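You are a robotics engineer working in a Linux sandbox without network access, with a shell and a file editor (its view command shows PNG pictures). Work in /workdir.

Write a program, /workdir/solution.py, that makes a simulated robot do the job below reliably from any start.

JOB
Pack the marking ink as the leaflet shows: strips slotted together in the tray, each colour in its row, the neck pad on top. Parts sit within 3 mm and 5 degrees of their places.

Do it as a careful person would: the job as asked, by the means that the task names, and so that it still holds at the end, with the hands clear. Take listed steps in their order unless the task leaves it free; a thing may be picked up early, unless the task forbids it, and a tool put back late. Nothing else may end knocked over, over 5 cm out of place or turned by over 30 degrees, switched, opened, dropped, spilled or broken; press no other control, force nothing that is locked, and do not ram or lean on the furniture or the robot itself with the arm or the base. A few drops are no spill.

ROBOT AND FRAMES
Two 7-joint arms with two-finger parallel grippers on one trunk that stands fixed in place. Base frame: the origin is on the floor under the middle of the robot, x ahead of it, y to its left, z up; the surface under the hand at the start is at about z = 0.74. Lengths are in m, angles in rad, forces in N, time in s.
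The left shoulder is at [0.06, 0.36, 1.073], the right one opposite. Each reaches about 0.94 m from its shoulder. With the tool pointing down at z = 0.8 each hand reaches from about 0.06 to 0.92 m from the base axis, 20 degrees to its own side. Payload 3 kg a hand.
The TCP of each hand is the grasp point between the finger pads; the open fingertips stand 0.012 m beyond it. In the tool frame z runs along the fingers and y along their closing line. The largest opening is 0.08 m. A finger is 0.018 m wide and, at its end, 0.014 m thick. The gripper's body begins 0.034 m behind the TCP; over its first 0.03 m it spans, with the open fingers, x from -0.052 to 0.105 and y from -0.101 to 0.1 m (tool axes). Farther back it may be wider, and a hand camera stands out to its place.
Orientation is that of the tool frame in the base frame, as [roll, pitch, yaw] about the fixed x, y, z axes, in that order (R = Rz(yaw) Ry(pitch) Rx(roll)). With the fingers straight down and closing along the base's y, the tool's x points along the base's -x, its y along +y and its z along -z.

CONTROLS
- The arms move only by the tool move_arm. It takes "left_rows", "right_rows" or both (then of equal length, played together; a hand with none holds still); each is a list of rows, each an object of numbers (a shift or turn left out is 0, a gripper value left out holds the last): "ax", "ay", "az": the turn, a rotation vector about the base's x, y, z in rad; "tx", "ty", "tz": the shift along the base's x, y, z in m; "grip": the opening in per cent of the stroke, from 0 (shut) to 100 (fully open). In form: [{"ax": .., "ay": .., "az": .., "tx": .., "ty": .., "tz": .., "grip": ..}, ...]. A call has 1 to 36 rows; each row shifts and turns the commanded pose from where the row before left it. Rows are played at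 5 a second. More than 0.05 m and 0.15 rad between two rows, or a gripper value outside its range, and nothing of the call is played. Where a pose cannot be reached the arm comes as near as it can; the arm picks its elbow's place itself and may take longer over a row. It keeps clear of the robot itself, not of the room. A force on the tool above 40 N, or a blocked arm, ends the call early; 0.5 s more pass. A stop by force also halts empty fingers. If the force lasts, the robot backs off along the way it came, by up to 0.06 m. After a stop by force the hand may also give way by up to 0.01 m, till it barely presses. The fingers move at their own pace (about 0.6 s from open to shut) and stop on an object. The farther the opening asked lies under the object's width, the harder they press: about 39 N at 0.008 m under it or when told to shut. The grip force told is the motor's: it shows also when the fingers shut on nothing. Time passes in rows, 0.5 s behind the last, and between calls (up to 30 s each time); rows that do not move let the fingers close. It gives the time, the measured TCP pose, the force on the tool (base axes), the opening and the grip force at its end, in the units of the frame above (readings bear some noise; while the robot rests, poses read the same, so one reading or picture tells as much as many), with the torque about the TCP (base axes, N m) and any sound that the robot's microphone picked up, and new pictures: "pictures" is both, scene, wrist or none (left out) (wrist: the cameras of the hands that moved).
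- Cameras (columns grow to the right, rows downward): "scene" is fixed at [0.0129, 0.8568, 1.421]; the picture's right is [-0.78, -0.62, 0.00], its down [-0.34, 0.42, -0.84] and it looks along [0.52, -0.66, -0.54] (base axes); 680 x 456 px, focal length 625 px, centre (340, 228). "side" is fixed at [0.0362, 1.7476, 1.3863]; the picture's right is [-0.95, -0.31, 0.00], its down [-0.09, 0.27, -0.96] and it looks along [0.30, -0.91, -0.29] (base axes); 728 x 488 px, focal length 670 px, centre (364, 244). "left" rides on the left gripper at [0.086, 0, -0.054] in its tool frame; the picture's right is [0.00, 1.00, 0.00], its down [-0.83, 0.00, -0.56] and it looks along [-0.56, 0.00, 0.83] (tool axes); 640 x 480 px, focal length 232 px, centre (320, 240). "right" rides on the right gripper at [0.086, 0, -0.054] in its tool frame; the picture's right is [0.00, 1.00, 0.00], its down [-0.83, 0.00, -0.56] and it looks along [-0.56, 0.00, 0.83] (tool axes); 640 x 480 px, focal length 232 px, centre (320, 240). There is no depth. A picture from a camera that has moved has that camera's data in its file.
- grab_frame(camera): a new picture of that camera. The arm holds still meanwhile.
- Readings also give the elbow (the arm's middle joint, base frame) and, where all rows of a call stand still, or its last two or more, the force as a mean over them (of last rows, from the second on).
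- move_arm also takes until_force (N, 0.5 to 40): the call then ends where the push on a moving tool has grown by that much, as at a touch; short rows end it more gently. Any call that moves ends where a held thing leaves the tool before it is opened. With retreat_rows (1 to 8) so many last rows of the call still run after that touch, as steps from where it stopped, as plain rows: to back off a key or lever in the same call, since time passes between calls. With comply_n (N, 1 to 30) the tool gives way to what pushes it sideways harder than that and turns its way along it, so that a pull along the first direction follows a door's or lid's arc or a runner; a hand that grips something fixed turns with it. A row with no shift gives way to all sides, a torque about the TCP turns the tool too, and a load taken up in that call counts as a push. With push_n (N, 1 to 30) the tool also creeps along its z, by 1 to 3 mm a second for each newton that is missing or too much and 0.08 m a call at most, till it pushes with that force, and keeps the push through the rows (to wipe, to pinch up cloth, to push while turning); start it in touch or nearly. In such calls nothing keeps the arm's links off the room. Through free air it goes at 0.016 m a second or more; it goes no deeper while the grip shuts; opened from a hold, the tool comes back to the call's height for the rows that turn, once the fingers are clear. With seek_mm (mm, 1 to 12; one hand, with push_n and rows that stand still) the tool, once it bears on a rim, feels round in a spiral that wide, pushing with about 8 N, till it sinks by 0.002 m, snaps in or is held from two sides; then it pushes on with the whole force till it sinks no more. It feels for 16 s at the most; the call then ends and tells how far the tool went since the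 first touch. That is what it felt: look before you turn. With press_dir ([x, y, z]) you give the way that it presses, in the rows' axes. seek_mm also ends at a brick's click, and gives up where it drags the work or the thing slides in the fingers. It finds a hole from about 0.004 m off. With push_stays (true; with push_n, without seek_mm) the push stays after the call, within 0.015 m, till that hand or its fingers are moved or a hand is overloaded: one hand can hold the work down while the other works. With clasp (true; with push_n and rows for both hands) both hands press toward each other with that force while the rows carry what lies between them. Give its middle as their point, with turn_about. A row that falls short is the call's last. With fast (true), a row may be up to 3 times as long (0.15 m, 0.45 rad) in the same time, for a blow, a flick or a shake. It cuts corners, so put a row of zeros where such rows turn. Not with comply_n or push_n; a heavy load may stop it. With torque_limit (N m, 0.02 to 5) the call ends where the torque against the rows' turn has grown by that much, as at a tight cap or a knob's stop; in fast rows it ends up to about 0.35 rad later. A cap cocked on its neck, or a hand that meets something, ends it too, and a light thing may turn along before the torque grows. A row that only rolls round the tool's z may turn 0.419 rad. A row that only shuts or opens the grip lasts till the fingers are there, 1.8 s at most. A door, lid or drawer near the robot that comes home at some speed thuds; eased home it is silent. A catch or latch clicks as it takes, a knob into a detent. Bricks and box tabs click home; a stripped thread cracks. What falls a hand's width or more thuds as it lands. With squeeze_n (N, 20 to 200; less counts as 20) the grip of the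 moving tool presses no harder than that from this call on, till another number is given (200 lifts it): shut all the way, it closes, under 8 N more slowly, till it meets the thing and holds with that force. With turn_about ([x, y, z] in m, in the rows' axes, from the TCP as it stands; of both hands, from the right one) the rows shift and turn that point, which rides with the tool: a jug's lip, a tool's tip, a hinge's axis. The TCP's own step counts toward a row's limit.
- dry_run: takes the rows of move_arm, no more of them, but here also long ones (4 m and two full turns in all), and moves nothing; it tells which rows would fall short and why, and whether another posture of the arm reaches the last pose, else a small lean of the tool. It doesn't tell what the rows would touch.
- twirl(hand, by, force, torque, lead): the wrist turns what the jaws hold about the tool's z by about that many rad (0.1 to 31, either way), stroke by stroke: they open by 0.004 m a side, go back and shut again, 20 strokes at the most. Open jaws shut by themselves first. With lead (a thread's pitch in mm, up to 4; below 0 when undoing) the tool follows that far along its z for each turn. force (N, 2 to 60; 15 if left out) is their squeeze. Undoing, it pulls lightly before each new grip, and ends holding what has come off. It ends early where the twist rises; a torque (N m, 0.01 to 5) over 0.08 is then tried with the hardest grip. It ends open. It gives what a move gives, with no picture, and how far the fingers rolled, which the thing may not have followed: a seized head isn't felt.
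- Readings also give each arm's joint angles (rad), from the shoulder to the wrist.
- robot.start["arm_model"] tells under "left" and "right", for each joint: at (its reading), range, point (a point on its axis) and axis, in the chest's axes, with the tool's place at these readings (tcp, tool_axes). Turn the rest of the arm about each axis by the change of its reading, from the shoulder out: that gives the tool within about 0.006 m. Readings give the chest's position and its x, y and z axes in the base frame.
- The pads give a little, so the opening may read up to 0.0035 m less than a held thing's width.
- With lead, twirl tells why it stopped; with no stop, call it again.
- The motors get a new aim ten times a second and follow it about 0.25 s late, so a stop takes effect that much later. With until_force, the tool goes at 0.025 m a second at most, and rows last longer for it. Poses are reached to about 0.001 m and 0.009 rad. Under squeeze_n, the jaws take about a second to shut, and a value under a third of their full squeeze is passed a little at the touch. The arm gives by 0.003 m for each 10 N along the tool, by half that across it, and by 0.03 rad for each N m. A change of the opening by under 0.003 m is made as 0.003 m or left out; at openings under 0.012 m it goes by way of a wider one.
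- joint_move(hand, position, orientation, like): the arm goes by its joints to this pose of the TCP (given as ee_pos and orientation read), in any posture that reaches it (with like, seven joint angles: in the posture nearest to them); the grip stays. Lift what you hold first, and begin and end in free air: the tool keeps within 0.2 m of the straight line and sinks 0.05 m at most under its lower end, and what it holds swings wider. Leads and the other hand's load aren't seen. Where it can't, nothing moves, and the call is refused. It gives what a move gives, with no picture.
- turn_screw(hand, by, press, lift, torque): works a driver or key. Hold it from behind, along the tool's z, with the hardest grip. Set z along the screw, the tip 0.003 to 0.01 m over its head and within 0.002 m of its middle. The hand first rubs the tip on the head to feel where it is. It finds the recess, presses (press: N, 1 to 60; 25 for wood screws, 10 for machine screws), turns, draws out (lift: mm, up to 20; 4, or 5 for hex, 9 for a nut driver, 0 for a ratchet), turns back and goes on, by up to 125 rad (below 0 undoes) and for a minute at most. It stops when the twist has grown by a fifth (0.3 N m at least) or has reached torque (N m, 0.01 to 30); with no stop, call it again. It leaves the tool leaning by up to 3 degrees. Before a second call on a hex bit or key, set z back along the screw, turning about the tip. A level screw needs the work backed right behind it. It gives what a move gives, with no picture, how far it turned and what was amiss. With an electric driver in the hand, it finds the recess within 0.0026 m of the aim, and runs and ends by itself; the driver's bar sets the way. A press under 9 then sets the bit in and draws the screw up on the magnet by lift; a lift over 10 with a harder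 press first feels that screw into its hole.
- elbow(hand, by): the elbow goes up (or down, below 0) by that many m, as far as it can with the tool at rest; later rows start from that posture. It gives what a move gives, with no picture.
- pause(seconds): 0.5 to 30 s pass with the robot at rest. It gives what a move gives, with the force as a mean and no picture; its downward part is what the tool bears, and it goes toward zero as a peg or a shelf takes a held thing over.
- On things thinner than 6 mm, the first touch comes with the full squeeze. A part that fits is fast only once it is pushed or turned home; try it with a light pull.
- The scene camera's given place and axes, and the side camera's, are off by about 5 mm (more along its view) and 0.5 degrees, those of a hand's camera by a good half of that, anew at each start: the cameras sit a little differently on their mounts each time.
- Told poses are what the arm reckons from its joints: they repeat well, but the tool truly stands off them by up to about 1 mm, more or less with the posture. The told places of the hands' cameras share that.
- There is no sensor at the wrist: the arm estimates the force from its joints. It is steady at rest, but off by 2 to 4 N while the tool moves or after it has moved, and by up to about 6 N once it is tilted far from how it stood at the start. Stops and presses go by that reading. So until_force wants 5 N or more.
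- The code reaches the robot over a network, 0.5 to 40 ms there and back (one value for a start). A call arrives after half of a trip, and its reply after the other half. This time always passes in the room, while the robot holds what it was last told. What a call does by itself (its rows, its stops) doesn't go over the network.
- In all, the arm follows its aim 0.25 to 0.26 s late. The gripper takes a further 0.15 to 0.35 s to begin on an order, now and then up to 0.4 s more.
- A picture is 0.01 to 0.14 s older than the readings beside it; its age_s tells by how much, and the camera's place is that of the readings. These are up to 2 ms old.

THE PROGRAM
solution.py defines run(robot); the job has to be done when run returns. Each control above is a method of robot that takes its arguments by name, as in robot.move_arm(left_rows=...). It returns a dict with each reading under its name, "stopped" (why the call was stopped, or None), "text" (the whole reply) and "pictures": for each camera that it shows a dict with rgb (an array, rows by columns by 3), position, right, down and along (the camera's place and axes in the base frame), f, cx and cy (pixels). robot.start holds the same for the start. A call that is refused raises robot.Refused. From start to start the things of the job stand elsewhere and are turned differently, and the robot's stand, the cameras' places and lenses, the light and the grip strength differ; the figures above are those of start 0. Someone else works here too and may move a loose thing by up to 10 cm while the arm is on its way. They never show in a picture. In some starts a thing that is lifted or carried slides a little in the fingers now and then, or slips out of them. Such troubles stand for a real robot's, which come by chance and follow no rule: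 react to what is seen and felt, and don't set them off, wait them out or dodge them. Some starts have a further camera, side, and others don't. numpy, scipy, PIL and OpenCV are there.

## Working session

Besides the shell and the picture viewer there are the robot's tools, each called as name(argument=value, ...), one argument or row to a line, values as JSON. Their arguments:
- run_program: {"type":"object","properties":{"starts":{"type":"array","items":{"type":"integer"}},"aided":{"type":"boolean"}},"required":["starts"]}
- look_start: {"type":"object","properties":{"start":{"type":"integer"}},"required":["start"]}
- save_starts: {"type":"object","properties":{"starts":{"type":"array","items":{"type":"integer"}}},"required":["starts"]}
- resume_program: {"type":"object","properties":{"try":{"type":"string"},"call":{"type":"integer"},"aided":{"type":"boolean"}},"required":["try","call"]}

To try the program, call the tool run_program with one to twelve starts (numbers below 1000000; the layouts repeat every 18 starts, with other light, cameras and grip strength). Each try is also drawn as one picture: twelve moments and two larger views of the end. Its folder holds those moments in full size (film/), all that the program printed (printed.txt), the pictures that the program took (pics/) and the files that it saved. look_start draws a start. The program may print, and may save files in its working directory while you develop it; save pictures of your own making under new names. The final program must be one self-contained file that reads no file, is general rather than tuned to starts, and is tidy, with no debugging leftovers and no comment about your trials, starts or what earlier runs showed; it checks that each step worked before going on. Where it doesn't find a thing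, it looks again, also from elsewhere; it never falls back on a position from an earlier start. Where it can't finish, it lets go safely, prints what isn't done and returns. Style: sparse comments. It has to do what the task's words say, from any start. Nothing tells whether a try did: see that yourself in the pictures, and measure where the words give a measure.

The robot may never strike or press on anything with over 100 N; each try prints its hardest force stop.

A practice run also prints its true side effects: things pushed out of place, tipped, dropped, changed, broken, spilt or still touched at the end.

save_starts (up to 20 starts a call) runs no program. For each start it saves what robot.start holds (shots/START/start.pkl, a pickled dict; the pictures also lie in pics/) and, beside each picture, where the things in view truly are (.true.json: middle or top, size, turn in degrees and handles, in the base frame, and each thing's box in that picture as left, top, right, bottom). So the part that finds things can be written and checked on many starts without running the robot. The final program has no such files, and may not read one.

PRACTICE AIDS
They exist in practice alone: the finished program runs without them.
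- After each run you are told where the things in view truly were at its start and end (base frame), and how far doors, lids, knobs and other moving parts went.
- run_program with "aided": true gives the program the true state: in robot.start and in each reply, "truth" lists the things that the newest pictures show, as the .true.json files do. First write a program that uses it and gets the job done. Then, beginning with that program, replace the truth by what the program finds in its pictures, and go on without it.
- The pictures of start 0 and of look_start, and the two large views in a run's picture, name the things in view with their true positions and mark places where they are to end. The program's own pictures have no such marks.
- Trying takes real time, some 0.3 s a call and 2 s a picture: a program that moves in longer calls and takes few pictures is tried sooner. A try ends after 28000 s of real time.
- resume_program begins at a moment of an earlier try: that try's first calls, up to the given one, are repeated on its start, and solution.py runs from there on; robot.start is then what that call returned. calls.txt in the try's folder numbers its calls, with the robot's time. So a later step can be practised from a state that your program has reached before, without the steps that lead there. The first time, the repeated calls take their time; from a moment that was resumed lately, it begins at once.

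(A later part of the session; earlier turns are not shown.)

run_program(
  starts=[18,19,20,21,22,23,24,25,26,27,28,29],
  aided=true,
)

```text
start 18: the program ran to its end; ended at 43 s after 31 calls; force stops 0; side effects: none; picture: runs/005_start18/film.png
truly, at the start (base frame, m): bottle tray middle [0.623, 0.146, 0.775], turned 7.0 degrees; long strip middle [0.591, 0.471, 0.785], turned -93.0 degrees; long strip middle [0.631, 0.469, 0.785], turned -93.0 degrees; short strip middle [0.471, 0.478, 0.785], turned -93.0 degrees; short strip middle [0.511, 0.476, 0.785], turned -93.0 degrees; short strip middle [0.551, 0.474, 0.785], turned -93.0 degrees; black marking ink bottle middle [0.359, -0.191, 0.788], turned 109.0 degrees; black marking ink bottle middle [0.641, -0.145, 0.788], turned 147.0 degrees; black marking ink bottle middle [0.541, -0.025, 0.788], turned 42.0 degrees; blue marking ink bottle middle [0.56, -0.262, 0.788], turned 59.0 degrees; blue marking ink bottle middle [0.434, -0.04, 0.788], turned 154.0 degrees; blue marking ink bottle middle [0.755, -0.304, 0.788], turned 13.0 degrees; red marking ink bottle middle [0.347, -0.057, 0.788], turned -23.0 degrees; red marking ink bottle middle [0.818, -0.097, 0.788], turned 54.0 degrees; red marking ink bottle middle [0.562, -0.11, 0.788], turned -119.0 degrees; green marking ink bottle middle [0.69, -0.242, 0.788], turned -178.0 degrees
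truly, at the end (base frame, m): bottle tray middle [0.623, 0.146, 0.775], turned 7.0 degrees; long strip middle [0.591, 0.471, 0.785], turned -93.0 degrees; long strip middle [0.631, 0.469, 0.785], turned -93.0 degrees; short strip middle [0.471, 0.478, 0.785], turned -93.0 degrees; short strip middle [0.511, 0.476, 0.785], turned -93.0 degrees; short strip middle [0.551, 0.474, 0.785], turned -93.0 degrees; black marking ink bottle middle [0.359, -0.191, 0.788], turned 109.0 degrees; black marking ink bottle middle [0.641, -0.145, 0.788], turned 147.0 degrees; black marking ink bottle middle [0.541, -0.025, 0.788], turned 42.0 degrees; blue marking ink bottle middle [0.56, -0.262, 0.788], turned 59.0 degrees; blue marking ink bottle middle [0.434, -0.04, 0.788], turned 154.0 degrees; blue marking ink bottle middle [0.755, -0.304, 0.788], turned 13.0 degrees; red marking ink bottle middle [0.347, -0.057, 0.788], turned -23.0 degrees; red marking ink bottle middle [0.818, -0.097, 0.788], turned 54.0 degrees; red marking ink bottle middle [0.562, -0.11, 0.788], turned -119.0 degrees; green marking ink bottle middle [0.69, -0.242, 0.788], turned -178.0 degrees
  2.6] [0.164, -0.963, -0.45, 2.662, -0.368, 1.403, -0.042] None 3.0
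left [ 0.48  0.4   1.06  0.   -0.3   0.  ] 0.451 err [-0.2  0.5 -0.1] [-1.5 -0.   4.1] [-0.024, -0.185, -0.059, 2.265, -0.033, 1.36, -0.065] None 4.3
left [ 0.62  0.14  1.06 -0.   -0.3   0.  ] 0.611 err [-0.3 -0.4 -0.8] [ 0.4 -2.   3.5] [0.211, 0.353, 0.154, 1.587, 0.054, 1.485, 0.356] None 6.8
left [ 0.603  0.146  1.     1.037 -0.     0.   ] 0.513 err [ 0.7 -0.9 -0.6] [-1.8 -3.1 -0.2] [0.321, 0.182, 0.058, 2.028, -0.012, 0.929, 1.422] None 9.7
left [ 0.603  0.146  0.93   0.337 -0.     0.   ] 0.5 err [ 0.7  0.  -1.2] [-2.8  3.2  1.8] [0.257, 0.29, 0.122, 2.077, -0.045, 0.778, 0.744] None 11.7
left [ 0.603  0.146  0.95  -0.363 -0.25   0.   ] 0.558 err [ 0.6 -0.8 -1.1] [ 3.6 -0.3  4.8] [0.187, 0.387, 0.211, 1.834, -0.08, 1.182, 0.073] None 14.0
left [ 0.603  0.146  0.93  -1.063 -0.     0.   ] 0.5 err [ 0.6 -0.4 -1. ] [-1.8  3.1  5.6] [0.082, 0.302, 0.302, 2.077, -0.122, 0.782, -0.6] None 16.5
left [ 0.603  0.146  1.    -1.963 -0.     0.   ] 0.513 err [ 0.7 -0.1 -1.3] [-0.2 -0.5 -2.4] [-0.03, 0.201, 0.422, 2.025, -0.101, 0.935, -1.522] None 18.6
left [ 0.33  0.48  1.12 -0.   -0.    0.  ] 0.328 err [-0.1  0.3 -0.4] [-6.6  2.   3.6] [-0.545, -0.859, 0.098, 2.676, 0.082, 1.326, -0.497] None 22.6
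right [ 0.45 -0.28  1.06  0.   -0.3   0.  ] 0.429 err [ 0.2  0.3 -0.2] [-0.4  4.   1.7] [0.449, -0.265, -0.255, 2.339, -0.003, 1.356, 0.213] None 24.7
right [ 0.68 -0.18  1.06  0.   -0.3   0.  ] 0.655 err [ 0.1 -0.3 -0.5] [-0.4  4.   0.5] [0.449, 0.534, -0.262, 1.318, 0.192, 1.606, 0.18] None 26.9
right [ 0.603  0.146  1.    -0.668 -0.     0.   ] 0.668 err [-0.5 -0.1  0. ] [ 4.1 -0.7  1.3] [0.901, 0.7, -0.222, 1.241, 0.154, 1.215, 1.344] None 29.5
right [ 0.603  0.146  0.93   0.032 -0.     0.   ] 0.657 err [-0.4 -0.4  0. ] [-1.7  1.9 -0.5] [0.838, 0.761, -0.124, 1.306, 0.098, 1.084, 0.67] None 31.5
right [ 0.581  0.126  0.95   0.732 -0.25  -0.   ] 0.685 err [-0.5 -0.8 -0.2] [ 3.3  1.6 -3.4] [0.745, 0.826, 0.005, 1.098, 0.005, 1.468, 0.017] None 33.8
right [ 0.603  0.146  0.93   1.432 -0.     0.   ] 0.657 err [-0.7 -0.1 -0.6] [ 2.   0.1 -2.5] [0.661, 0.757, 0.126, 1.314, -0.098, 1.075, -0.63] None 36.2
right [ 0.603  0.146  1.     2.332 -0.     0.   ] 0.668 err [-0.6 -0.4 -0.1] [ 1.8 -3.3 -0.5] [0.553, 0.709, 0.291, 1.239, -0.201, 1.22, -1.485] None 38.3
right [ 0.33 -0.48  1.12  0.   -0.    0.  ] 0.328 err [-1.9 -0.8  0.4] [-0.6 -4.  -3.6] [-0.209, -0.88, -0.171, 2.681, -0.134, 1.332, -0.284] None 42.6

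start 19: the program ran to its end; ended at 43 s after 31 calls; force stops 0; side effects: none; picture: runs/005_start19/film.png
truly, at the start (base frame, m): bottle tray middle [0.534, 0.176, 0.775], turned 109.0 degrees; long strip middle [0.485, 0.413, 0.785], turned -99.0 degrees; long strip middle [0.524, 0.407, 0.785], turned -99.0 degrees; short strip middle [0.366, 0.432, 0.785], turned -99.0 degrees; short strip middle [0.406, 0.426, 0.785], turned -99.0 degrees; short strip middle [0.445, 0.419, 0.785], turned -99.0 degrees; black marking ink bottle middle [0.497, -0.114, 0.788], turned -147.0 degrees; black marking ink bottle middle [0.653, -0.106, 0.788], turned -15.0 degrees; black marking ink bottle middle [0.758, -0.188, 0.788], turned -43.0 degrees; blue marking ink bottle middle [0.641, -0.32, 0.788], turned -115.0 degrees; blue marking ink bottle middle [0.357, -0.202, 0.788], turned -44.0 degrees; blue marking ink bottle middle [0.508, -0.214, 0.788], turned -109.0 degrees; red marking ink bottle middle [0.251, -0.143, 0.788], turned -19.0 degrees; red marking ink bottle middle [0.496, -0.021, 0.788], turned -143.0 degrees; red marking ink bottle middle [0.346, -0.101, 0.788], turned -117.0 degrees; green marking ink bottle middle [0.569, -0.064, 0.788], turned 81.0 degrees
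truly, at the end (base frame, m): bottle tray middle [0.534, 0.176, 0.775], turned 109.0 degrees; long strip middle [0.485, 0.413, 0.785], turned -99.0 degrees; long strip middle [0.524, 0.407, 0.785], turned -99.0 degrees; short strip middle [0.366, 0.432, 0.785], turned -99.0 degrees; short strip middle [0.406, 0.426, 0.785], turned -99.0 degrees; short strip middle [0.445, 0.419, 0.785], turned -99.0 degrees; black marking ink bottle middle [0.497, -0.114, 0.788], turned -147.0 degrees; black marking ink bottle middle [0.653, -0.106, 0.788], turned -15.0 degrees; black marking ink bottle middle [0.758, -0.188, 0.788], turned -43.0 degrees; blue marking ink bottle middle [0.641, -0.32, 0.788], turned -115.0 degrees; blue marking ink bottle middle [0.357, -0.202, 0.788], turned -44.0 degrees; blue marking ink bottle middle [0.508, -0.214, 0.788], turned -109.0 degrees; red marking ink bottle middle [0.251, -0.143, 0.788], turned -19.0 degrees; red marking ink bottle middle [0.496, -0.021, 0.788], turned -143.0 degrees; red marking ink bottle middle [0.346, -0.101, 0.788], turned -117.0 degrees; green marking ink bottle middle [0.569, -0.064, 0.788], turned 81.0 degrees
] [ 0.4 -0.  -1.6] [-0.127, -0.883, -0.232, 2.676, -0.183, 1.339, -0.234] None 3.2
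left [ 0.48  0.4   1.06  0.   -0.3   0.  ] 0.451 err [-0.2  1.3 -0.2] [-1.5 -0.   2.1] [-0.031, -0.185, -0.052, 2.264, -0.033, 1.361, -0.068] None 4.7
left [ 0.62  0.14  1.06 -0.   -0.3   0.  ] 0.611 err [-0.6  0.1 -0.3] [1.5 0.  1.1] [0.206, 0.353, 0.161, 1.587, 0.051, 1.489, 0.354] None 7.0
left [ 0.514  0.176  1.     1.03  -0.     0.   ] 0.424 err [ 0.3  0.4 -0.6] [-3.6 -2.  -2.1] [0.237, -0.08, 0.145, 2.363, 0.017, 0.855, 1.4] None 10.0
left [ 0.514  0.176  0.93   0.33  -0.     0.   ] 0.407 err [-0.4  0.4 -1.1] [ 2.1  4.9 -1.1] [0.244, 0.051, 0.141, 2.417, -0.012, 0.679, 0.721] None 11.9
left [ 0.514  0.176  0.95  -0.37  -0.25   0.   ] 0.467 err [ 0.5  0.7 -0.8] [0.4 5.2 1.1] [0.218, 0.127, 0.166, 2.204, -0.017, 1.066, 0.026] None 14.3
left [ 0.514  0.176  0.93  -1.07  -0.     0.   ] 0.407 err [ 0.2  0.3 -0.9] [0.  4.1 5.7] [0.19, 0.052, 0.194, 2.416, -0.014, 0.679, -0.672] None 16.6
left [ 0.514  0.176  1.    -1.97  -0.     0.   ] 0.424 err [ 0.2  0.2 -0.6] [-2.5 -0.7 -3.3] [0.197, -0.082, 0.187, 2.363, 0.021, 0.857, -1.606] None 18.7
left [ 0.33  0.48  1.12 -0.   -0.    0.  ] 0.328 err [-0.1  0.7 -0.4] [ 0.4 -4.   0.6] [-0.414, -0.86, -0.007, 2.683, -0.002, 1.316, -0.417] None 22.7
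right [ 0.45 -0.28  1.06  0.   -0.3   0.  ] 0.429 err [-0.7  0.3 -0.7] [ 3.4  4.  -2.7] [0.098, -0.26, 0.073, 2.342, 0.073, 1.356, 0.143] None 24.8
right [ 0.68 -0.18  1.06  0.   -0.3   0.  ] 0.655 err [-0.1  0.7 -0.5] [ 1.5  2.  -2.1] [0.169, 0.522, 0.12, 1.323, 0.026, 1.59, 0.281] None 27.1
right [ 0.514  0.176  1.    -0.553 -0.     0.   ] 0.629 err [-0.3  0.2  0.2] [3.5 2.6 1.7] [0.726, 0.546, 0.18, 1.487, -0.099, 1.117, 1.475] None 30.0
right [ 0.514  0.176  0.93   0.147 -0.     0.   ] 0.618 err [-0.1  0.1 -0.6] [1.1 3.2 1.9] [0.644, 0.637, 0.278, 1.543, -0.192, 0.99, 0.827] None 31.9
right [ 0.514  0.176  0.95   0.847 -0.25  -0.   ] 0.676 err [-0.7  0.  -0.4] [ 0.3  1.8 -0.5] [0.625, 0.817, 0.38, 1.168, -0.253, 1.457, 0.143] None 34.3
right [ 0.514  0.176  0.93   1.547 -0.     0.   ] 0.618 err [-0.7  0.1 -0.2] [-2.9  3.7 -0.1] [0.468, 0.684, 0.506, 1.534, -0.367, 1.025, -0.475] None 36.6
right [ 0.514  0.176  1.     2.447 -0.     0.   ] 0.629 err [-0.2  0.  -0.5] [-1.3 -4.1 -0.1] [0.351, 0.648, 0.682, 1.475, -0.429, 1.169, -1.346] None 38.8
right [ 0.33 -0.48  1.12  0.   -0.    0.  ] 0.328 err [-1.  1. -1.] [ 3.6 -0.  -3.6] [-0.572, -0.867, 0.124, 2.681, 0.101, 1.326, -0.513] None 43.3

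start 20: the program ran to its end; ended at 45 s after 31 calls; force stops 0; side effects: none; picture: runs/005_start20/film.png
truly, at the start (base frame, m): bottle tray middle [0.733, 0.082, 0.775], turned -87.0 degrees; long strip middle [0.775, 0.384, 0.785], turned -85.0 degrees; long strip middle [0.815, 0.387, 0.785], turned -85.0 degrees; short strip middle [0.656, 0.373, 0.785], turned -85.0 degrees; short strip middle [0.696, 0.377, 0.785], turned -85.0 degrees; short strip middle [0.736, 0.38, 0.785], turned -85.0 degrees; black marking ink bottle middle [0.466, -0.072, 0.788], turned -43.0 degrees; black marking ink bottle middle [0.763, -0.214, 0.788], turned -179.0 degrees; black marking ink bottle middle [0.476, -0.171, 0.788], turned 8.0 degrees; blue marking ink bottle middle [0.853, 0.051, 0.788], turned 23.0 degrees; blue marking ink bottle middle [0.531, 0.012, 0.788], turned -134.0 degrees; blue marking ink bottle middle [0.567, -0.246, 0.788], turned -170.0 degrees; red marking ink bottle middle [0.668, -0.092, 0.788], turned 23.0 degrees; red marking ink bottle middle [0.593, -0.121, 0.788], turned 21.0 degrees; red marking ink bottle middle [0.918, -0.154, 0.788], turned 88.0 degrees; green marking ink bottle middle [0.665, -0.171, 0.788], turned -39.0 degrees
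truly, at the end (base frame, m): bottle tray middle [0.733, 0.082, 0.775], turned -87.0 degrees; long strip middle [0.775, 0.384, 0.785], turned -85.0 degrees; long strip middle [0.815, 0.387, 0.785], turned -85.0 degrees; short strip middle [0.656, 0.373, 0.785], turned -85.0 degrees; short strip middle [0.696, 0.377, 0.785], turned -85.0 degrees; short strip middle [0.736, 0.38, 0.785], turned -85.0 degrees; black marking ink bottle middle [0.466, -0.072, 0.788], turned -43.0 degrees; black marking ink bottle middle [0.763, -0.214, 0.788], turned -179.0 degrees; black marking ink bottle middle [0.476, -0.171, 0.788], turned 8.0 degrees; blue marking ink bottle middle [0.853, 0.051, 0.788], turned 23.0 degrees; blue marking ink bottle middle [0.531, 0.012, 0.788], turned -134.0 degrees; blue marking ink bottle middle [0.567, -0.246, 0.788], turned -170.0 degrees; red marking ink bottle middle [0.668, -0.092, 0.788], turned 23.0 degrees; red marking ink bottle middle [0.593, -0.121, 0.788], turned 21.0 degrees; red marking ink bottle middle [0.918, -0.154, 0.788], turned 88.0 degrees; green marking ink bottle middle [0.665, -0.171, 0.788], turned -39.0 degrees
] [ 0.6 -0.  -0.4] [-0.063, -0.897, -0.281, 2.672, -0.222, 1.351, -0.192] None 2.8
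left [ 0.48  0.4   1.06  0.   -0.3   0.  ] 0.451 err [-0.7  0.6 -0.1] [-1.5  0.  -5.1] [0.073, -0.188, -0.152, 2.265, -0.049, 1.361, -0.058] None 4.7
left [ 0.62  0.14  1.06 -0.   -0.3   0.  ] 0.611 err [-0.2  0.  -0.4] [ 0.6 -0.  -5.8] [0.288, 0.351, 0.063, 1.585, 0.08, 1.491, 0.328] None 7.2
left [ 0.713  0.082  1.     1.008 -0.     0.   ] 0.636 err [ 0.2 -0.2 -1.3] [ 0.2  4.1 -1.7] [0.468, 0.572, -0.086, 1.438, 0.052, 1.138, 1.381] None 10.2
left [ 0.713  0.082  0.93   0.308 -0.     0.   ] 0.625 err [ 0.4 -0.3 -1. ] [ 1.5  0.5 -2.7] [0.379, 0.644, 0.03, 1.503, -0.023, 0.997, 0.721] None 12.1
left [ 0.713  0.082  0.95  -0.392 -0.25   0.   ] 0.683 err [ 0.6 -0.1 -0.4] [0.7 0.8 1. ] [0.312, 0.826, 0.145, 1.103, -0.098, 1.47, 0.056] None 14.5
left [ 0.713  0.082  0.93  -1.092 -0.     0.   ] 0.625 err [ 0.6 -0.6 -0.7] [-2.  -0.6 -0.9] [0.19, 0.66, 0.269, 1.504, -0.192, 1.002, -0.585] None 16.9
left [ 0.713  0.082  1.    -1.992 -0.     0.   ] 0.636 err [ 0.1  0.4 -0.8] [0.2 0.5 0.1] [0.072, 0.609, 0.433, 1.438, -0.267, 1.152, -1.445] None 19.0
left [ 0.33  0.48  1.12 -0.   -0.    0.  ] 0.328 err [ 0.9 -0.1 -0.6] [-1.6  0.  -0.6] [-0.482, -0.855, 0.051, 2.679, 0.042, 1.319, -0.459] None 23.0
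right [ 0.45 -0.28  1.06  0.   -0.3   0.  ] 0.429 err [-0.3  0.   0. ] [0.6 0.  0.4] [0.171, -0.26, 0.005, 2.34, 0.054, 1.356, 0.157] None 25.9
right [ 0.68 -0.18  1.06  0.   -0.3   0.  ] 0.655 err [0.2 1.  0.6] [0.6 0.  0.4] [0.222, 0.522, 0.052, 1.319, 0.052, 1.592, 0.264] None 28.9
right [ 0.688  0.066  1.    -0.819 -0.     0.   ] 0.684 err [-0.1  1.3  0.3] [ 1.1 -1.2  0.3] [0.613, 0.771, -0.026, 1.101, 0.019, 1.267, 1.408] None 31.6
right [ 0.696  0.071  0.93  -0.119 -0.     0.   ] 0.684 err [-0.2  1.1 -0.5] [ 1.6 -0.2  2.3] [0.545, 0.876, 0.084, 1.101, -0.068, 1.166, 0.742] None 33.6
right [ 0.646  0.038  0.95   0.581 -0.25   0.   ] 0.682 err [0.7 1.3 0.4] [ 0.6 -2.  -3.4] [0.473, 0.826, 0.202, 1.112, -0.136, 1.468, 0.082] None 35.9
right [ 0.696  0.071  0.93   1.281 -0.     0.   ] 0.684 err [ 0.1  0.9 -0.2] [ 2.1 -0.  -0.5] [0.412, 0.899, 0.305, 1.094, -0.255, 1.182, -0.578] None 38.5
right [ 0.688  0.066  1.     2.181 -0.     0.   ] 0.684 err [-0.2  0.8  0.1] [-3.4 -0.4 -2.5] [0.325, 0.822, 0.456, 1.086, -0.344, 1.306, -1.438] None 40.6
right [ 0.33 -0.48  1.12  0.   -0.    0.  ] 0.328 err [-0.9  1.1  0.3] [-3.6 -2.  -3.6] [-0.429, -0.864, 0.01, 2.683, 0.007, 1.321, -0.421] None 44.8

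start 21: the program ran to its end; ended at 42 s after 31 calls; force stops 0; side effects: none; picture: runs/005_start21/film.png
truly, at the start (base frame, m): bottle tray middle [0.747, 0.008, 0.775], turned 91.0 degrees; long strip middle [0.756, 0.256, 0.785], turned -101.0 degrees; long strip middle [0.795, 0.248, 0.785], turned -101.0 degrees; short strip middle [0.638, 0.278, 0.785], turned -101.0 degrees; short strip middle [0.677, 0.271, 0.785], turned -101.0 degrees; short strip middle [0.717, 0.263, 0.785], turned -101.0 degrees; black marking ink bottle middle [0.819, -0.318, 0.788], turned 95.0 degrees; black marking ink bottle middle [0.468, -0.314, 0.788], turned -71.0 degrees; black marking ink bottle middle [0.663, -0.312, 0.788], turned 111.0 degrees; blue marking ink bottle middle [0.754, -0.222, 0.788], turned -138.0 degrees; blue marking ink bottle middle [0.682, -0.396, 0.788], turned -55.0 degrees; blue marking ink bottle middle [0.441, -0.146, 0.788], turned 95.0 degrees; red marking ink bottle middle [0.584, -0.161, 0.788], turned 175.0 degrees; red marking ink bottle middle [0.515, -0.155, 0.788], turned 156.0 degrees; red marking ink bottle middle [0.416, -0.233, 0.788], turned 112.0 degrees; green marking ink bottle middle [0.825, -0.235, 0.788], turned 32.0 degrees
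truly, at the end (base frame, m): bottle tray middle [0.747, 0.008, 0.775], turned 91.0 degrees; long strip middle [0.756, 0.256, 0.785], turned -101.0 degrees; long strip middle [0.795, 0.248, 0.785], turned -101.0 degrees; short strip middle [0.638, 0.278, 0.785], turned -101.0 degrees; short strip middle [0.677, 0.271, 0.785], turned -101.0 degrees; short strip middle [0.717, 0.263, 0.785], turned -101.0 degrees; black marking ink bottle middle [0.819, -0.318, 0.788], turned 95.0 degrees; black marking ink bottle middle [0.468, -0.314, 0.788], turned -71.0 degrees; black marking ink bottle middle [0.663, -0.312, 0.788], turned 111.0 degrees; blue marking ink bottle middle [0.754, -0.222, 0.788], turned -138.0 degrees; blue marking ink bottle middle [0.682, -0.396, 0.788], turned -55.0 degrees; blue marking ink bottle middle [0.441, -0.146, 0.788], turned 95.0 degrees; red marking ink bottle middle [0.584, -0.161, 0.788], turned 175.0 degrees; red marking ink bottle middle [0.515, -0.155, 0.788], turned 156.0 degrees; red marking ink bottle middle [0.416, -0.233, 0.788], turned 112.0 degrees; green marking ink bottle middle [0.825, -0.235, 0.788], turned 32.0 degrees
.  0.4] [-0.182, -0.874, -0.187, 2.676, -0.147, 1.332, -0.267] None 2.2
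left [ 0.48  0.4   1.06  0.   -0.3   0.  ] 0.451 err [-0.3  0.  -0.2] [-3.4 -2.  -2.5] [0.033, -0.187, -0.113, 2.267, -0.042, 1.36, -0.063] None 4.4
left [ 0.62  0.14  1.06 -0.   -0.3   0.  ] 0.611 err [ 0.2  0.1 -0.4] [ 1.5 -0.  -2.1] [0.258, 0.353, 0.099, 1.581, 0.066, 1.491, 0.34] None 6.8
left [ 0.727  0.008  1.     0.927 -0.     0.   ] 0.68 err [ 0.  -0.5  0. ] [-2.2  3.7 -1.9] [0.506, 0.752, -0.033, 1.133, 0.028, 1.26, 1.398] None 9.6
left [ 0.727  0.008  0.93   0.227 -0.     0.   ] 0.669 err [ 0.3  0.  -0.1] [1.1 2.3 2.1] [0.436, 0.81, 0.075, 1.215, -0.059, 1.121, 0.742] None 11.6
left [ 0.691  0.026  0.95  -0.473 -0.25   0.   ] 0.687 err [ 0.8  0.3 -0.2] [ 0.5 -2.5  2.5] [0.372, 0.852, 0.188, 1.065, -0.134, 1.485, 0.073] None 13.9
left [ 0.727  0.008  0.93  -1.173 -0.     0.   ] 0.669 err [-0.2  0.  -0.6] [-1.7 -1.1 -1.1] [0.284, 0.829, 0.302, 1.22, -0.243, 1.127, -0.576] None 16.2
left [ 0.727  0.008  1.    -2.073 -0.     0.   ] 0.68 err [ 0.   0.1 -0.5] [-3.5 -2.2 -2.1] [0.202, 0.794, 0.456, 1.136, -0.332, 1.278, -1.445] None 18.4
left [ 0.33  0.48  1.12 -0.   -0.    0.  ] 0.328 err [-0.1 -0.5 -0.4] [-1.6 -2.   3.6] [-0.485, -0.862, 0.054, 2.681, 0.045, 1.319, -0.459] None 22.3
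right [ 0.45 -0.28  1.06  0.   -0.3   0.  ] 0.429 err [-0.3  0.7 -0.3] [-3.4 -2.  -0.5] [0.035, -0.262, 0.136, 2.342, 0.082, 1.356, 0.134] None 24.6
right [ 0.68 -0.18  1.06  0.   -0.3   0.  ] 0.655 err [ 0.   0.8 -0.5] [-3.4 -2.   1.7] [0.127, 0.525, 0.182, 1.325, -0.007, 1.587, 0.298] None 26.9
right [ 0.727  0.008  1.    -0.908 -0.     0.   ] 0.687 err [ 0.1  0.9 -1.1] [2.7 1.4 0.6] [0.476, 0.792, 0.047, 1.068, -0.031, 1.283, 1.426] None 29.6
right [ 0.727  0.008  0.93  -0.208 -0.     0.   ] 0.677 err [-0.1  0.4 -1.1] [ 0.2 -2.1  3.6] [0.408, 0.846, 0.15, 1.161, -0.122, 1.14, 0.764] None 31.5
right [ 0.683 -0.016  0.95   0.492 -0.25   0.   ] 0.685 err [-0.  -0.1 -0.6] [ 2.4 -3.3  3.7] [0.344, 0.841, 0.264, 1.096, -0.185, 1.473, 0.093] None 33.9
right [ 0.727  0.008  0.93   1.192 -0.     0.   ] 0.677 err [ 0.2  0.3 -0.9] [-7.1  1.1  1.8] [0.278, 0.881, 0.363, 1.143, -0.307, 1.173, -0.555] None 36.2
right [ 0.727  0.008  1.     2.092 -0.     0.   ] 0.687 err [ 0.4  0.5 -0.3] [ 3.5 -2.1  0.8] [0.206, 0.846, 0.511, 1.063, -0.387, 1.316, -1.429] None 38.3
right [ 0.33 -0.48  1.12  0.   -0.    0.  ] 0.328 err [-0.9  0.6 -0.2] [-1.6  1.  -3.6] [-0.581, -0.869, 0.133, 2.679, 0.101, 1.328, -0.517] None 42.5

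start 22: the program ran to its end; ended at 42 s after 31 calls; force stops 0; side effects: none; picture: runs/005_start22/film.png
truly, at the start (base frame, m): bottle tray middle [0.557, -0.044, 0.775], turned -84.0 degrees; long strip middle [0.451, 0.238, 0.785], turned -63.0 degrees; long strip middle [0.487, 0.256, 0.785], turned -63.0 degrees; short strip middle [0.344, 0.184, 0.785], turned -63.0 degrees; short strip middle [0.379, 0.202, 0.785], turned -63.0 degrees; short strip middle [0.415, 0.22, 0.785], turned -63.0 degrees; black marking ink bottle middle [0.688, -0.032, 0.788], turned -136.0 degrees; black marking ink bottle middle [0.516, -0.275, 0.788], turned 121.0 degrees; black marking ink bottle middle [0.62, -0.207, 0.788], turned -74.0 degrees; blue marking ink bottle middle [0.68, -0.117, 0.788], turned -78.0 degrees; blue marking ink bottle middle [0.512, -0.349, 0.788], turned -15.0 degrees; blue marking ink bottle middle [0.549, -0.205, 0.788], turned 22.0 degrees; red marking ink bottle middle [0.63, -0.449, 0.788], turned -136.0 degrees; red marking ink bottle middle [0.44, -0.301, 0.788], turned -5.0 degrees; red marking ink bottle middle [0.447, -0.417, 0.788], turned 86.0 degrees; green marking ink bottle middle [0.691, -0.2, 0.788], turned -10.0 degrees
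truly, at the end (base frame, m): bottle tray middle [0.557, -0.044, 0.775], turned -84.0 degrees; long strip middle [0.451, 0.238, 0.785], turned -63.0 degrees; long strip middle [0.487, 0.256, 0.785], turned -63.0 degrees; short strip middle [0.344, 0.184, 0.785], turned -63.0 degrees; short strip middle [0.379, 0.202, 0.785], turned -63.0 degrees; short strip middle [0.415, 0.22, 0.785], turned -63.0 degrees; black marking ink bottle middle [0.688, -0.032, 0.788], turned -136.0 degrees; black marking ink bottle middle [0.516, -0.275, 0.788], turned 121.0 degrees; black marking ink bottle middle [0.62, -0.207, 0.788], turned -74.0 degrees; blue marking ink bottle middle [0.68, -0.117, 0.788], turned -78.0 degrees; blue marking ink bottle middle [0.512, -0.349, 0.788], turned -15.0 degrees; blue marking ink bottle middle [0.549, -0.205, 0.788], turned 22.0 degrees; red marking ink bottle middle [0.63, -0.449, 0.788], turned -136.0 degrees; red marking ink bottle middle [0.44, -0.301, 0.788], turned -5.0 degrees; red marking ink bottle middle [0.447, -0.417, 0.788], turned 86.0 degrees; green marking ink bottle middle [0.691, -0.2, 0.788], turned -10.0 degrees
0.6 -2.   0.6] [-0.173, -0.878, -0.195, 2.677, -0.154, 1.333, -0.264] None 1.8
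left [ 0.48  0.4   1.06  0.   -0.3   0.  ] 0.451 err [-0.1  0.6 -0.1] [-1.5  0.  -1.1] [0.124, -0.188, -0.199, 2.264, -0.056, 1.363, -0.049] None 3.9
left [ 0.62  0.14  1.06 -0.   -0.3   0.  ] 0.611 err [ 0.5 -0.2  0.5] [-1.5  0.  -1.1] [0.328, 0.353, 0.016, 1.58, 0.094, 1.494, 0.321] None 6.4
left [ 0.537 -0.044  1.     0.717 -0.     0.   ] 0.554 err [-0.5  0.3  0.2] [ 2.4 -1.9  4.1] [0.653, 0.297, 0.054, 1.862, -0.023, 0.983, 1.44] None 8.8
left [ 0.537 -0.044  0.93   0.017 -0.     0.   ] 0.541 err [ 0.1  0.2 -0.1] [3.6 0.1 2.1] [0.571, 0.396, 0.141, 1.913, -0.077, 0.84, 0.773] None 10.8
left [ 0.537 -0.044  0.95  -0.683 -0.25  -0.   ] 0.599 err [0.1 0.  0.2] [ 2.5  0.6 -0.4] [0.49, 0.513, 0.251, 1.641, -0.119, 1.257, 0.094] None 13.2
left [ 0.537 -0.044  0.93  -1.383 -0.     0.   ] 0.541 err [0.1 0.5 0.1] [ 0.1 -0.4  2. ] [0.405, 0.41, 0.319, 1.913, -0.168, 0.845, -0.571] None 15.5
left [ 0.537 -0.044  1.    -2.283 -0.     0.   ] 0.554 err [ 0.3  0.9 -0.1] [ 6.9 -1.2  1. ] [0.269, 0.333, 0.475, 1.855, -0.185, 1.0, -1.457] None 17.7
left [ 0.33  0.48  1.12 -0.   -0.    0.  ] 0.328 err [-0.5  0.6  0.4] [-3.6 -2.   1.6] [-0.456, -0.859, 0.026, 2.677, 0.024, 1.323, -0.443] None 22.1
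right [ 0.45 -0.28  1.06  0.   -0.3   0.  ] 0.429 err [-0.7  0.8 -0.4] [ 0.6 -0.  -1.8] [0.045, -0.262, 0.126, 2.344, 0.084, 1.356, 0.134] None 24.4
right [ 0.68 -0.18  1.06  0.   -0.3   0.  ] 0.655 err [-0.1  0.2 -0.2] [-0.6  2.  -1.4] [0.133, 0.524, 0.171, 1.325, 0.002, 1.588, 0.293] None 26.6
right [ 0.537 -0.044  1.    -0.834 -0.     0.   ] 0.502 err [ 0.  -0.2 -0.7] [-0.3  0.3 -0.9] [0.391, 0.152, 0.199, 2.072, -0.037, 0.92, 1.445] None 29.1
right [ 0.537 -0.044  0.93  -0.134 -0.     0.   ] 0.488 err [-0.1 -0.3 -1.3] [ 5.3 -2.7 -0.9] [0.339, 0.264, 0.251, 2.129, -0.093, 0.754, 0.784] None 31.1
right [ 0.537 -0.044  0.95   0.566 -0.25   0.   ] 0.547 err [-0.2 -0.6 -1.1] [-1.   0.5 -4.6] [0.274, 0.365, 0.337, 1.885, -0.117, 1.166, 0.105] None 33.5
right [ 0.537 -0.044  0.93   1.266 -0.     0.   ] 0.488 err [-0.4 -0.1 -1.3] [ 0.5  1.5 -2.7] [0.168, 0.281, 0.426, 2.124, -0.164, 0.768, -0.565] None 35.9
right [ 0.537 -0.044  1.     2.166 -0.     0.   ] 0.502 err [ 0.  -0.2 -0.9] [-4.2 -0.9 -1.7] [0.052, 0.175, 0.55, 2.07, -0.119, 0.927, -1.496] None 38.0
right [ 0.33 -0.48  1.12  0.   -0.    0.  ] 0.328 err [-1.3  0.5  0.2] [ 1.6 -0.  -5.6] [-0.593, -0.873, 0.14, 2.679, 0.112, 1.33, -0.525] None 42.2

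start 23: the program ran to its end; ended at 45 s after 31 calls; force stops 0; side effects: none; picture: runs/005_start23/film.png
truly, at the start (base frame, m): bottle tray middle [0.676, 0.041, 0.775], turned 96.0 degrees; long strip middle [0.697, 0.312, 0.785], turned -67.0 degrees; long strip middle [0.734, 0.327, 0.785], turned -67.0 degrees; short strip middle [0.586, 0.266, 0.785], turned -67.0 degrees; short strip middle [0.623, 0.281, 0.785], turned -67.0 degrees; short strip middle [0.66, 0.297, 0.785], turned -67.0 degrees; black marking ink bottle middle [0.645, -0.132, 0.788], turned 112.0 degrees; black marking ink bottle middle [0.67, -0.319, 0.788], turned -17.0 degrees; black marking ink bottle middle [0.853, -0.301, 0.788], turned -100.0 degrees; blue marking ink bottle middle [0.755, -0.155, 0.788], turned -22.0 degrees; blue marking ink bottle middle [0.737, -0.427, 0.788], turned 49.0 degrees; blue marking ink bottle middle [0.402, -0.138, 0.788], turned 113.0 degrees; red marking ink bottle middle [0.577, -0.195, 0.788], turned -2.0 degrees; red marking ink bottle middle [0.443, -0.336, 0.788], turned -72.0 degrees; red marking ink bottle middle [0.573, -0.332, 0.788], turned -129.0 degrees; green marking ink bottle middle [0.59, -0.45, 0.788], turned -103.0 degrees
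truly, at the end (base frame, m): bottle tray middle [0.676, 0.041, 0.775], turned 96.0 degrees; long strip middle [0.697, 0.312, 0.785], turned -67.0 degrees; long strip middle [0.734, 0.327, 0.785], turned -67.0 degrees; short strip middle [0.586, 0.266, 0.785], turned -67.0 degrees; short strip middle [0.623, 0.281, 0.785], turned -67.0 degrees; short strip middle [0.66, 0.297, 0.785], turned -67.0 degrees; black marking ink bottle middle [0.645, -0.132, 0.788], turned 112.0 degrees; black marking ink bottle middle [0.67, -0.319, 0.788], turned -17.0 degrees; black marking ink bottle middle [0.853, -0.301, 0.788], turned -100.0 degrees; blue marking ink bottle middle [0.755, -0.155, 0.788], turned -22.0 degrees; blue marking ink bottle middle [0.737, -0.427, 0.788], turned 49.0 degrees; blue marking ink bottle middle [0.402, -0.138, 0.788], turned 113.0 degrees; red marking ink bottle middle [0.577, -0.195, 0.788], turned -2.0 degrees; red marking ink bottle middle [0.443, -0.336, 0.788], turned -72.0 degrees; red marking ink bottle middle [0.573, -0.332, 0.788], turned -129.0 degrees; green marking ink bottle middle [0.59, -0.45, 0.788], turned -103.0 degrees
-2.  -1.6] [-0.154, -0.88, -0.211, 2.676, -0.166, 1.337, -0.25] None 2.8
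left [ 0.48  0.4   1.06  0.   -0.3   0.  ] 0.451 err [-0.4  0.   0.6] [-1.5 -5.   0.1] [-0.04, -0.188, -0.044, 2.267, -0.03, 1.356, -0.07] None 4.7
left [ 0.62  0.14  1.06 -0.   -0.3   0.  ] 0.611 err [ 0.3 -0.4  0.3] [-1.5 -3.  -0.1] [0.199, 0.353, 0.168, 1.585, 0.047, 1.485, 0.354] None 7.2
left [ 0.656  0.041  1.     0.922 -0.     0.   ] 0.603 err [ 0.3 -0.2  0.3] [-3.8 -1.7  0.4] [0.44, 0.452, 0.061, 1.627, -0.028, 1.061, 1.431] None 10.0
left [ 0.656  0.041  0.93   0.222 -0.     0.   ] 0.591 err [ 0.7  0.1 -0.2] [-1.2  2.8 -0.6] [0.353, 0.545, 0.161, 1.677, -0.099, 0.93, 0.771] None 12.0
left [ 0.656  0.041  0.95  -0.478 -0.25   0.   ] 0.65 err [ 0.4 -0.4 -0.3] [-6.7 -1.1 -0.4] [0.291, 0.688, 0.272, 1.36, -0.159, 1.363, 0.098] None 14.4
left [ 0.656  0.041  0.93  -1.178 -0.     0.   ] 0.591 err [ 0.3 -0.2 -0.2] [ 3.1  3.  -0.8] [0.161, 0.574, 0.389, 1.672, -0.258, 0.951, -0.532] None 16.8
left [ 0.656  0.041  1.    -2.078 -0.     0.   ] 0.603 err [0.2 0.6 0.2] [ 1.  -2.4 -2.8] [0.024, 0.517, 0.564, 1.62, -0.304, 1.093, -1.412] None 19.0
left [ 0.33  0.48  1.12 -0.   -0.    0.  ] 0.328 err [-1.2 -0.6 -0.4] [-3.6  2.  -1.6] [-0.606, -0.869, 0.148, 2.677, 0.119, 1.332, -0.539] None 22.9
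right [ 0.45 -0.28  1.06  0.   -0.3   0.  ] 0.429 err [ 0.2 -1.4 -0.2] [ 0.6 -0.  -1.8] [0.066, -0.262, 0.101, 2.342, 0.075, 1.356, 0.134] None 25.8
right [ 0.68 -0.18  1.06  0.   -0.3   0.  ] 0.655 err [-0.4  0.9  0.3] [ 0.6 -0.  -1.8] [0.15, 0.522, 0.148, 1.326, 0.01, 1.587, 0.29] None 28.8
right [ 0.656  0.041  1.    -0.823 -0.     0.   ] 0.644 err [-0.5  0.4 -0.9] [-0.4 -2.5  1.3] [0.538, 0.597, 0.073, 1.398, -0.045, 1.147, 1.44] None 31.5
right [ 0.656  0.041  0.93  -0.123 -0.     0.   ] 0.634 err [-0.4  0.8 -0.8] [-1.6  0.2 -0.7] [0.456, 0.679, 0.178, 1.456, -0.133, 1.019, 0.787] None 33.5
right [ 0.648  0.036  0.95   0.577 -0.25   0.   ] 0.682 err [ 0.2  0.7 -0.6] [ 2.9  1.9 -0.4] [0.414, 0.833, 0.288, 1.117, -0.194, 1.47, 0.105] None 35.9
right [ 0.656  0.041  0.93   1.277 -0.     0.   ] 0.634 err [-0.4  0.8 -0.8] [-5.8 -2.   0.5] [0.286, 0.714, 0.405, 1.449, -0.309, 1.044, -0.518] None 38.3
right [ 0.656  0.041  1.     2.177 -0.     0.   ] 0.644 err [-0.6  0.  -0.9] [-3.2 -4.2  0.5] [0.175, 0.672, 0.574, 1.388, -0.379, 1.189, -1.389] None 40.5
right [ 0.33 -0.48  1.12  0.   -0.    0.  ] 0.328 err [-0.9  1.7 -0.3] [ 3.6 -0.  -1.6] [-0.578, -0.871, 0.129, 2.681, 0.105, 1.33, -0.518] None 44.6

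start 24: the program ran to its end; ended at 44 s after 31 calls; force stops 0; side effects: none; picture: runs/005_start24/film.png
truly, at the start (base frame, m): bottle tray middle [0.582, 0.04, 0.775], turned -91.0 degrees; long strip middle [0.504, 0.272, 0.785], turned -89.0 degrees; long strip middle [0.544, 0.273, 0.785], turned -89.0 degrees; short strip middle [0.384, 0.269, 0.785], turned -89.0 degrees; short strip middle [0.424, 0.27, 0.785], turned -89.0 degrees; short strip middle [0.464, 0.271, 0.785], turned -89.0 degrees; black marking ink bottle middle [0.64, -0.181, 0.788], turned 89.0 degrees; black marking ink bottle middle [0.483, -0.38, 0.788], turned -173.0 degrees; black marking ink bottle middle [0.389, -0.125, 0.788], turned 103.0 degrees; blue marking ink bottle middle [0.499, -0.153, 0.788], turned -124.0 degrees; blue marking ink bottle middle [0.7, -0.249, 0.788], turned 74.0 degrees; blue marking ink bottle middle [0.435, -0.304, 0.788], turned -86.0 degrees; red marking ink bottle middle [0.573, -0.241, 0.788], turned -36.0 degrees; red marking ink bottle middle [0.737, 0.084, 0.788], turned 30.0 degrees; red marking ink bottle middle [0.687, -0.443, 0.788], turned -172.0 degrees; green marking ink bottle middle [0.37, -0.269, 0.788], turned 157.0 degrees
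truly, at the end (base frame, m): bottle tray middle [0.582, 0.04, 0.775], turned -91.0 degrees; long strip middle [0.504, 0.272, 0.785], turned -89.0 degrees; long strip middle [0.544, 0.273, 0.785], turned -89.0 degrees; short strip middle [0.384, 0.269, 0.785], turned -89.0 degrees; short strip middle [0.424, 0.27, 0.785], turned -89.0 degrees; short strip middle [0.464, 0.271, 0.785], turned -89.0 degrees; black marking ink bottle middle [0.64, -0.181, 0.788], turned 89.0 degrees; black marking ink bottle middle [0.483, -0.38, 0.788], turned -173.0 degrees; black marking ink bottle middle [0.389, -0.125, 0.788], turned 103.0 degrees; blue marking ink bottle middle [0.499, -0.153, 0.788], turned -124.0 degrees; blue marking ink bottle middle [0.7, -0.249, 0.788], turned 74.0 degrees; blue marking ink bottle middle [0.435, -0.304, 0.788], turned -86.0 degrees; red marking ink bottle middle [0.573, -0.241, 0.788], turned -36.0 degrees; red marking ink bottle middle [0.737, 0.084, 0.788], turned 30.0 degrees; red marking ink bottle middle [0.687, -0.443, 0.788], turned -172.0 degrees; green marking ink bottle middle [0.37, -0.269, 0.788], turned 157.0 degrees
.5 0.1] [ 3.6 -0.  -0.4] [-0.086, -0.888, -0.264, 2.672, -0.206, 1.346, -0.206] None 2.5
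left [ 0.48  0.4   1.06  0.   -0.3   0.  ] 0.451 err [-0.9  0.2  0. ] [0.4 0.  3.5] [0.003, -0.187, -0.084, 2.265, -0.038, 1.361, -0.059] None 4.7
left [ 0.62  0.14  1.06 -0.   -0.3   0.  ] 0.611 err [-0.3  0.8  0.1] [0.4 0.  3.5] [0.232, 0.353, 0.127, 1.583, 0.059, 1.491, 0.347] None 7.7
left [ 0.562  0.04   1.     0.85  -0.     0.   ] 0.525 err [ 0.2  0.9 -0.3] [ 2.6 -3.1 -0.5] [0.457, 0.213, 0.115, 1.984, -0.033, 0.944, 1.44] None 10.2
left [ 0.562  0.04   0.93   0.15  -0.     0.   ] 0.511 err [0.6 0.2 0.2] [3.6 0.5 3.5] [0.391, 0.321, 0.183, 2.032, -0.084, 0.799, 0.777] None 12.9
left [ 0.562  0.04   0.95  -0.55  -0.25   0.   ] 0.57 err [ 0.  -0.3 -0.4] [-2.4 -3.2  3.5] [0.316, 0.422, 0.281, 1.789, -0.112, 1.194, 0.096] None 15.2
left [ 0.562  0.04   0.93  -1.25  -0.     0.   ] 0.511 err [-0.4  0.1 -0.4] [-3.  -0.6 -1.7] [0.201, 0.337, 0.382, 2.035, -0.169, 0.798, -0.571] None 17.6
left [ 0.562  0.04   1.    -2.15  -0.     0.   ] 0.525 err [ 0.5  0.2 -0.3] [ 3.1 -2.5  1.3] [0.075, 0.246, 0.522, 1.977, -0.154, 0.956, -1.477] None 19.7
left [ 0.33  0.48  1.12 -0.   -0.    0.  ] 0.328 err [0.9 0.3 0.9] [-3.6 -4.   5.6] [-0.548, -0.86, 0.101, 2.674, 0.084, 1.323, -0.496] None 23.8
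right [ 0.45 -0.28  1.06  0.   -0.3   0.  ] 0.429 err [ 0.4  1.1 -0.7] [1.5 0.  0.1] [0.147, -0.257, 0.03, 2.34, 0.063, 1.354, 0.154] None 26.1
right [ 0.68 -0.18  1.06  0.   -0.3   0.  ] 0.655 err [ 0.2  0.6 -0.8] [0.6 2.  0.2] [0.202, 0.522, 0.075, 1.323, 0.044, 1.588, 0.269] None 28.2
right [ 0.562  0.04   1.    -0.746 -0.     0.   ] 0.57 err [ 0.3  0.  -1.2] [-1.5 -4.  -1.4] [0.59, 0.349, 0.093, 1.787, -0.04, 1.004, 1.445] None 30.7
right [ 0.562  0.04   0.93  -0.046 -0.     0.   ] 0.558 err [ 0.4  0.7 -1.7] [-1.5  2.1  0.6] [0.506, 0.449, 0.183, 1.838, -0.105, 0.866, 0.785] None 32.6
right [ 0.562  0.04   0.95   0.654 -0.25   0.   ] 0.616 err [ 1.1  0.5 -0.7] [-1.6 -3.7 -1.4] [0.436, 0.574, 0.291, 1.553, -0.154, 1.288, 0.113] None 35.0
right [ 0.562  0.04   0.93   1.354 -0.     0.   ] 0.558 err [ 1.1  0.6 -1.3] [ 1.6 -2.  -2.3] [0.304, 0.476, 0.407, 1.834, -0.239, 0.876, -0.527] None 37.3
right [ 0.562  0.04   1.     2.254 -0.     0.   ] 0.57 err [ 0.4  0.6 -1.4] [ 0.7 -4.  -0.2] [0.159, 0.408, 0.581, 1.782, -0.26, 1.023, -1.415] None 39.4
right [ 0.33 -0.48  1.12  0.   -0.    0.  ] 0.328 err [-0.1 -0.1 -0.4] [-0.6  2.  -3.6] [-0.524, -0.859, 0.084, 2.677, 0.065, 1.325, -0.48] None 43.7

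start 25: the program ran to its end; ended at 42 s after 31 calls; force stops 0; side effects: none; picture: runs/005_start25/film.png
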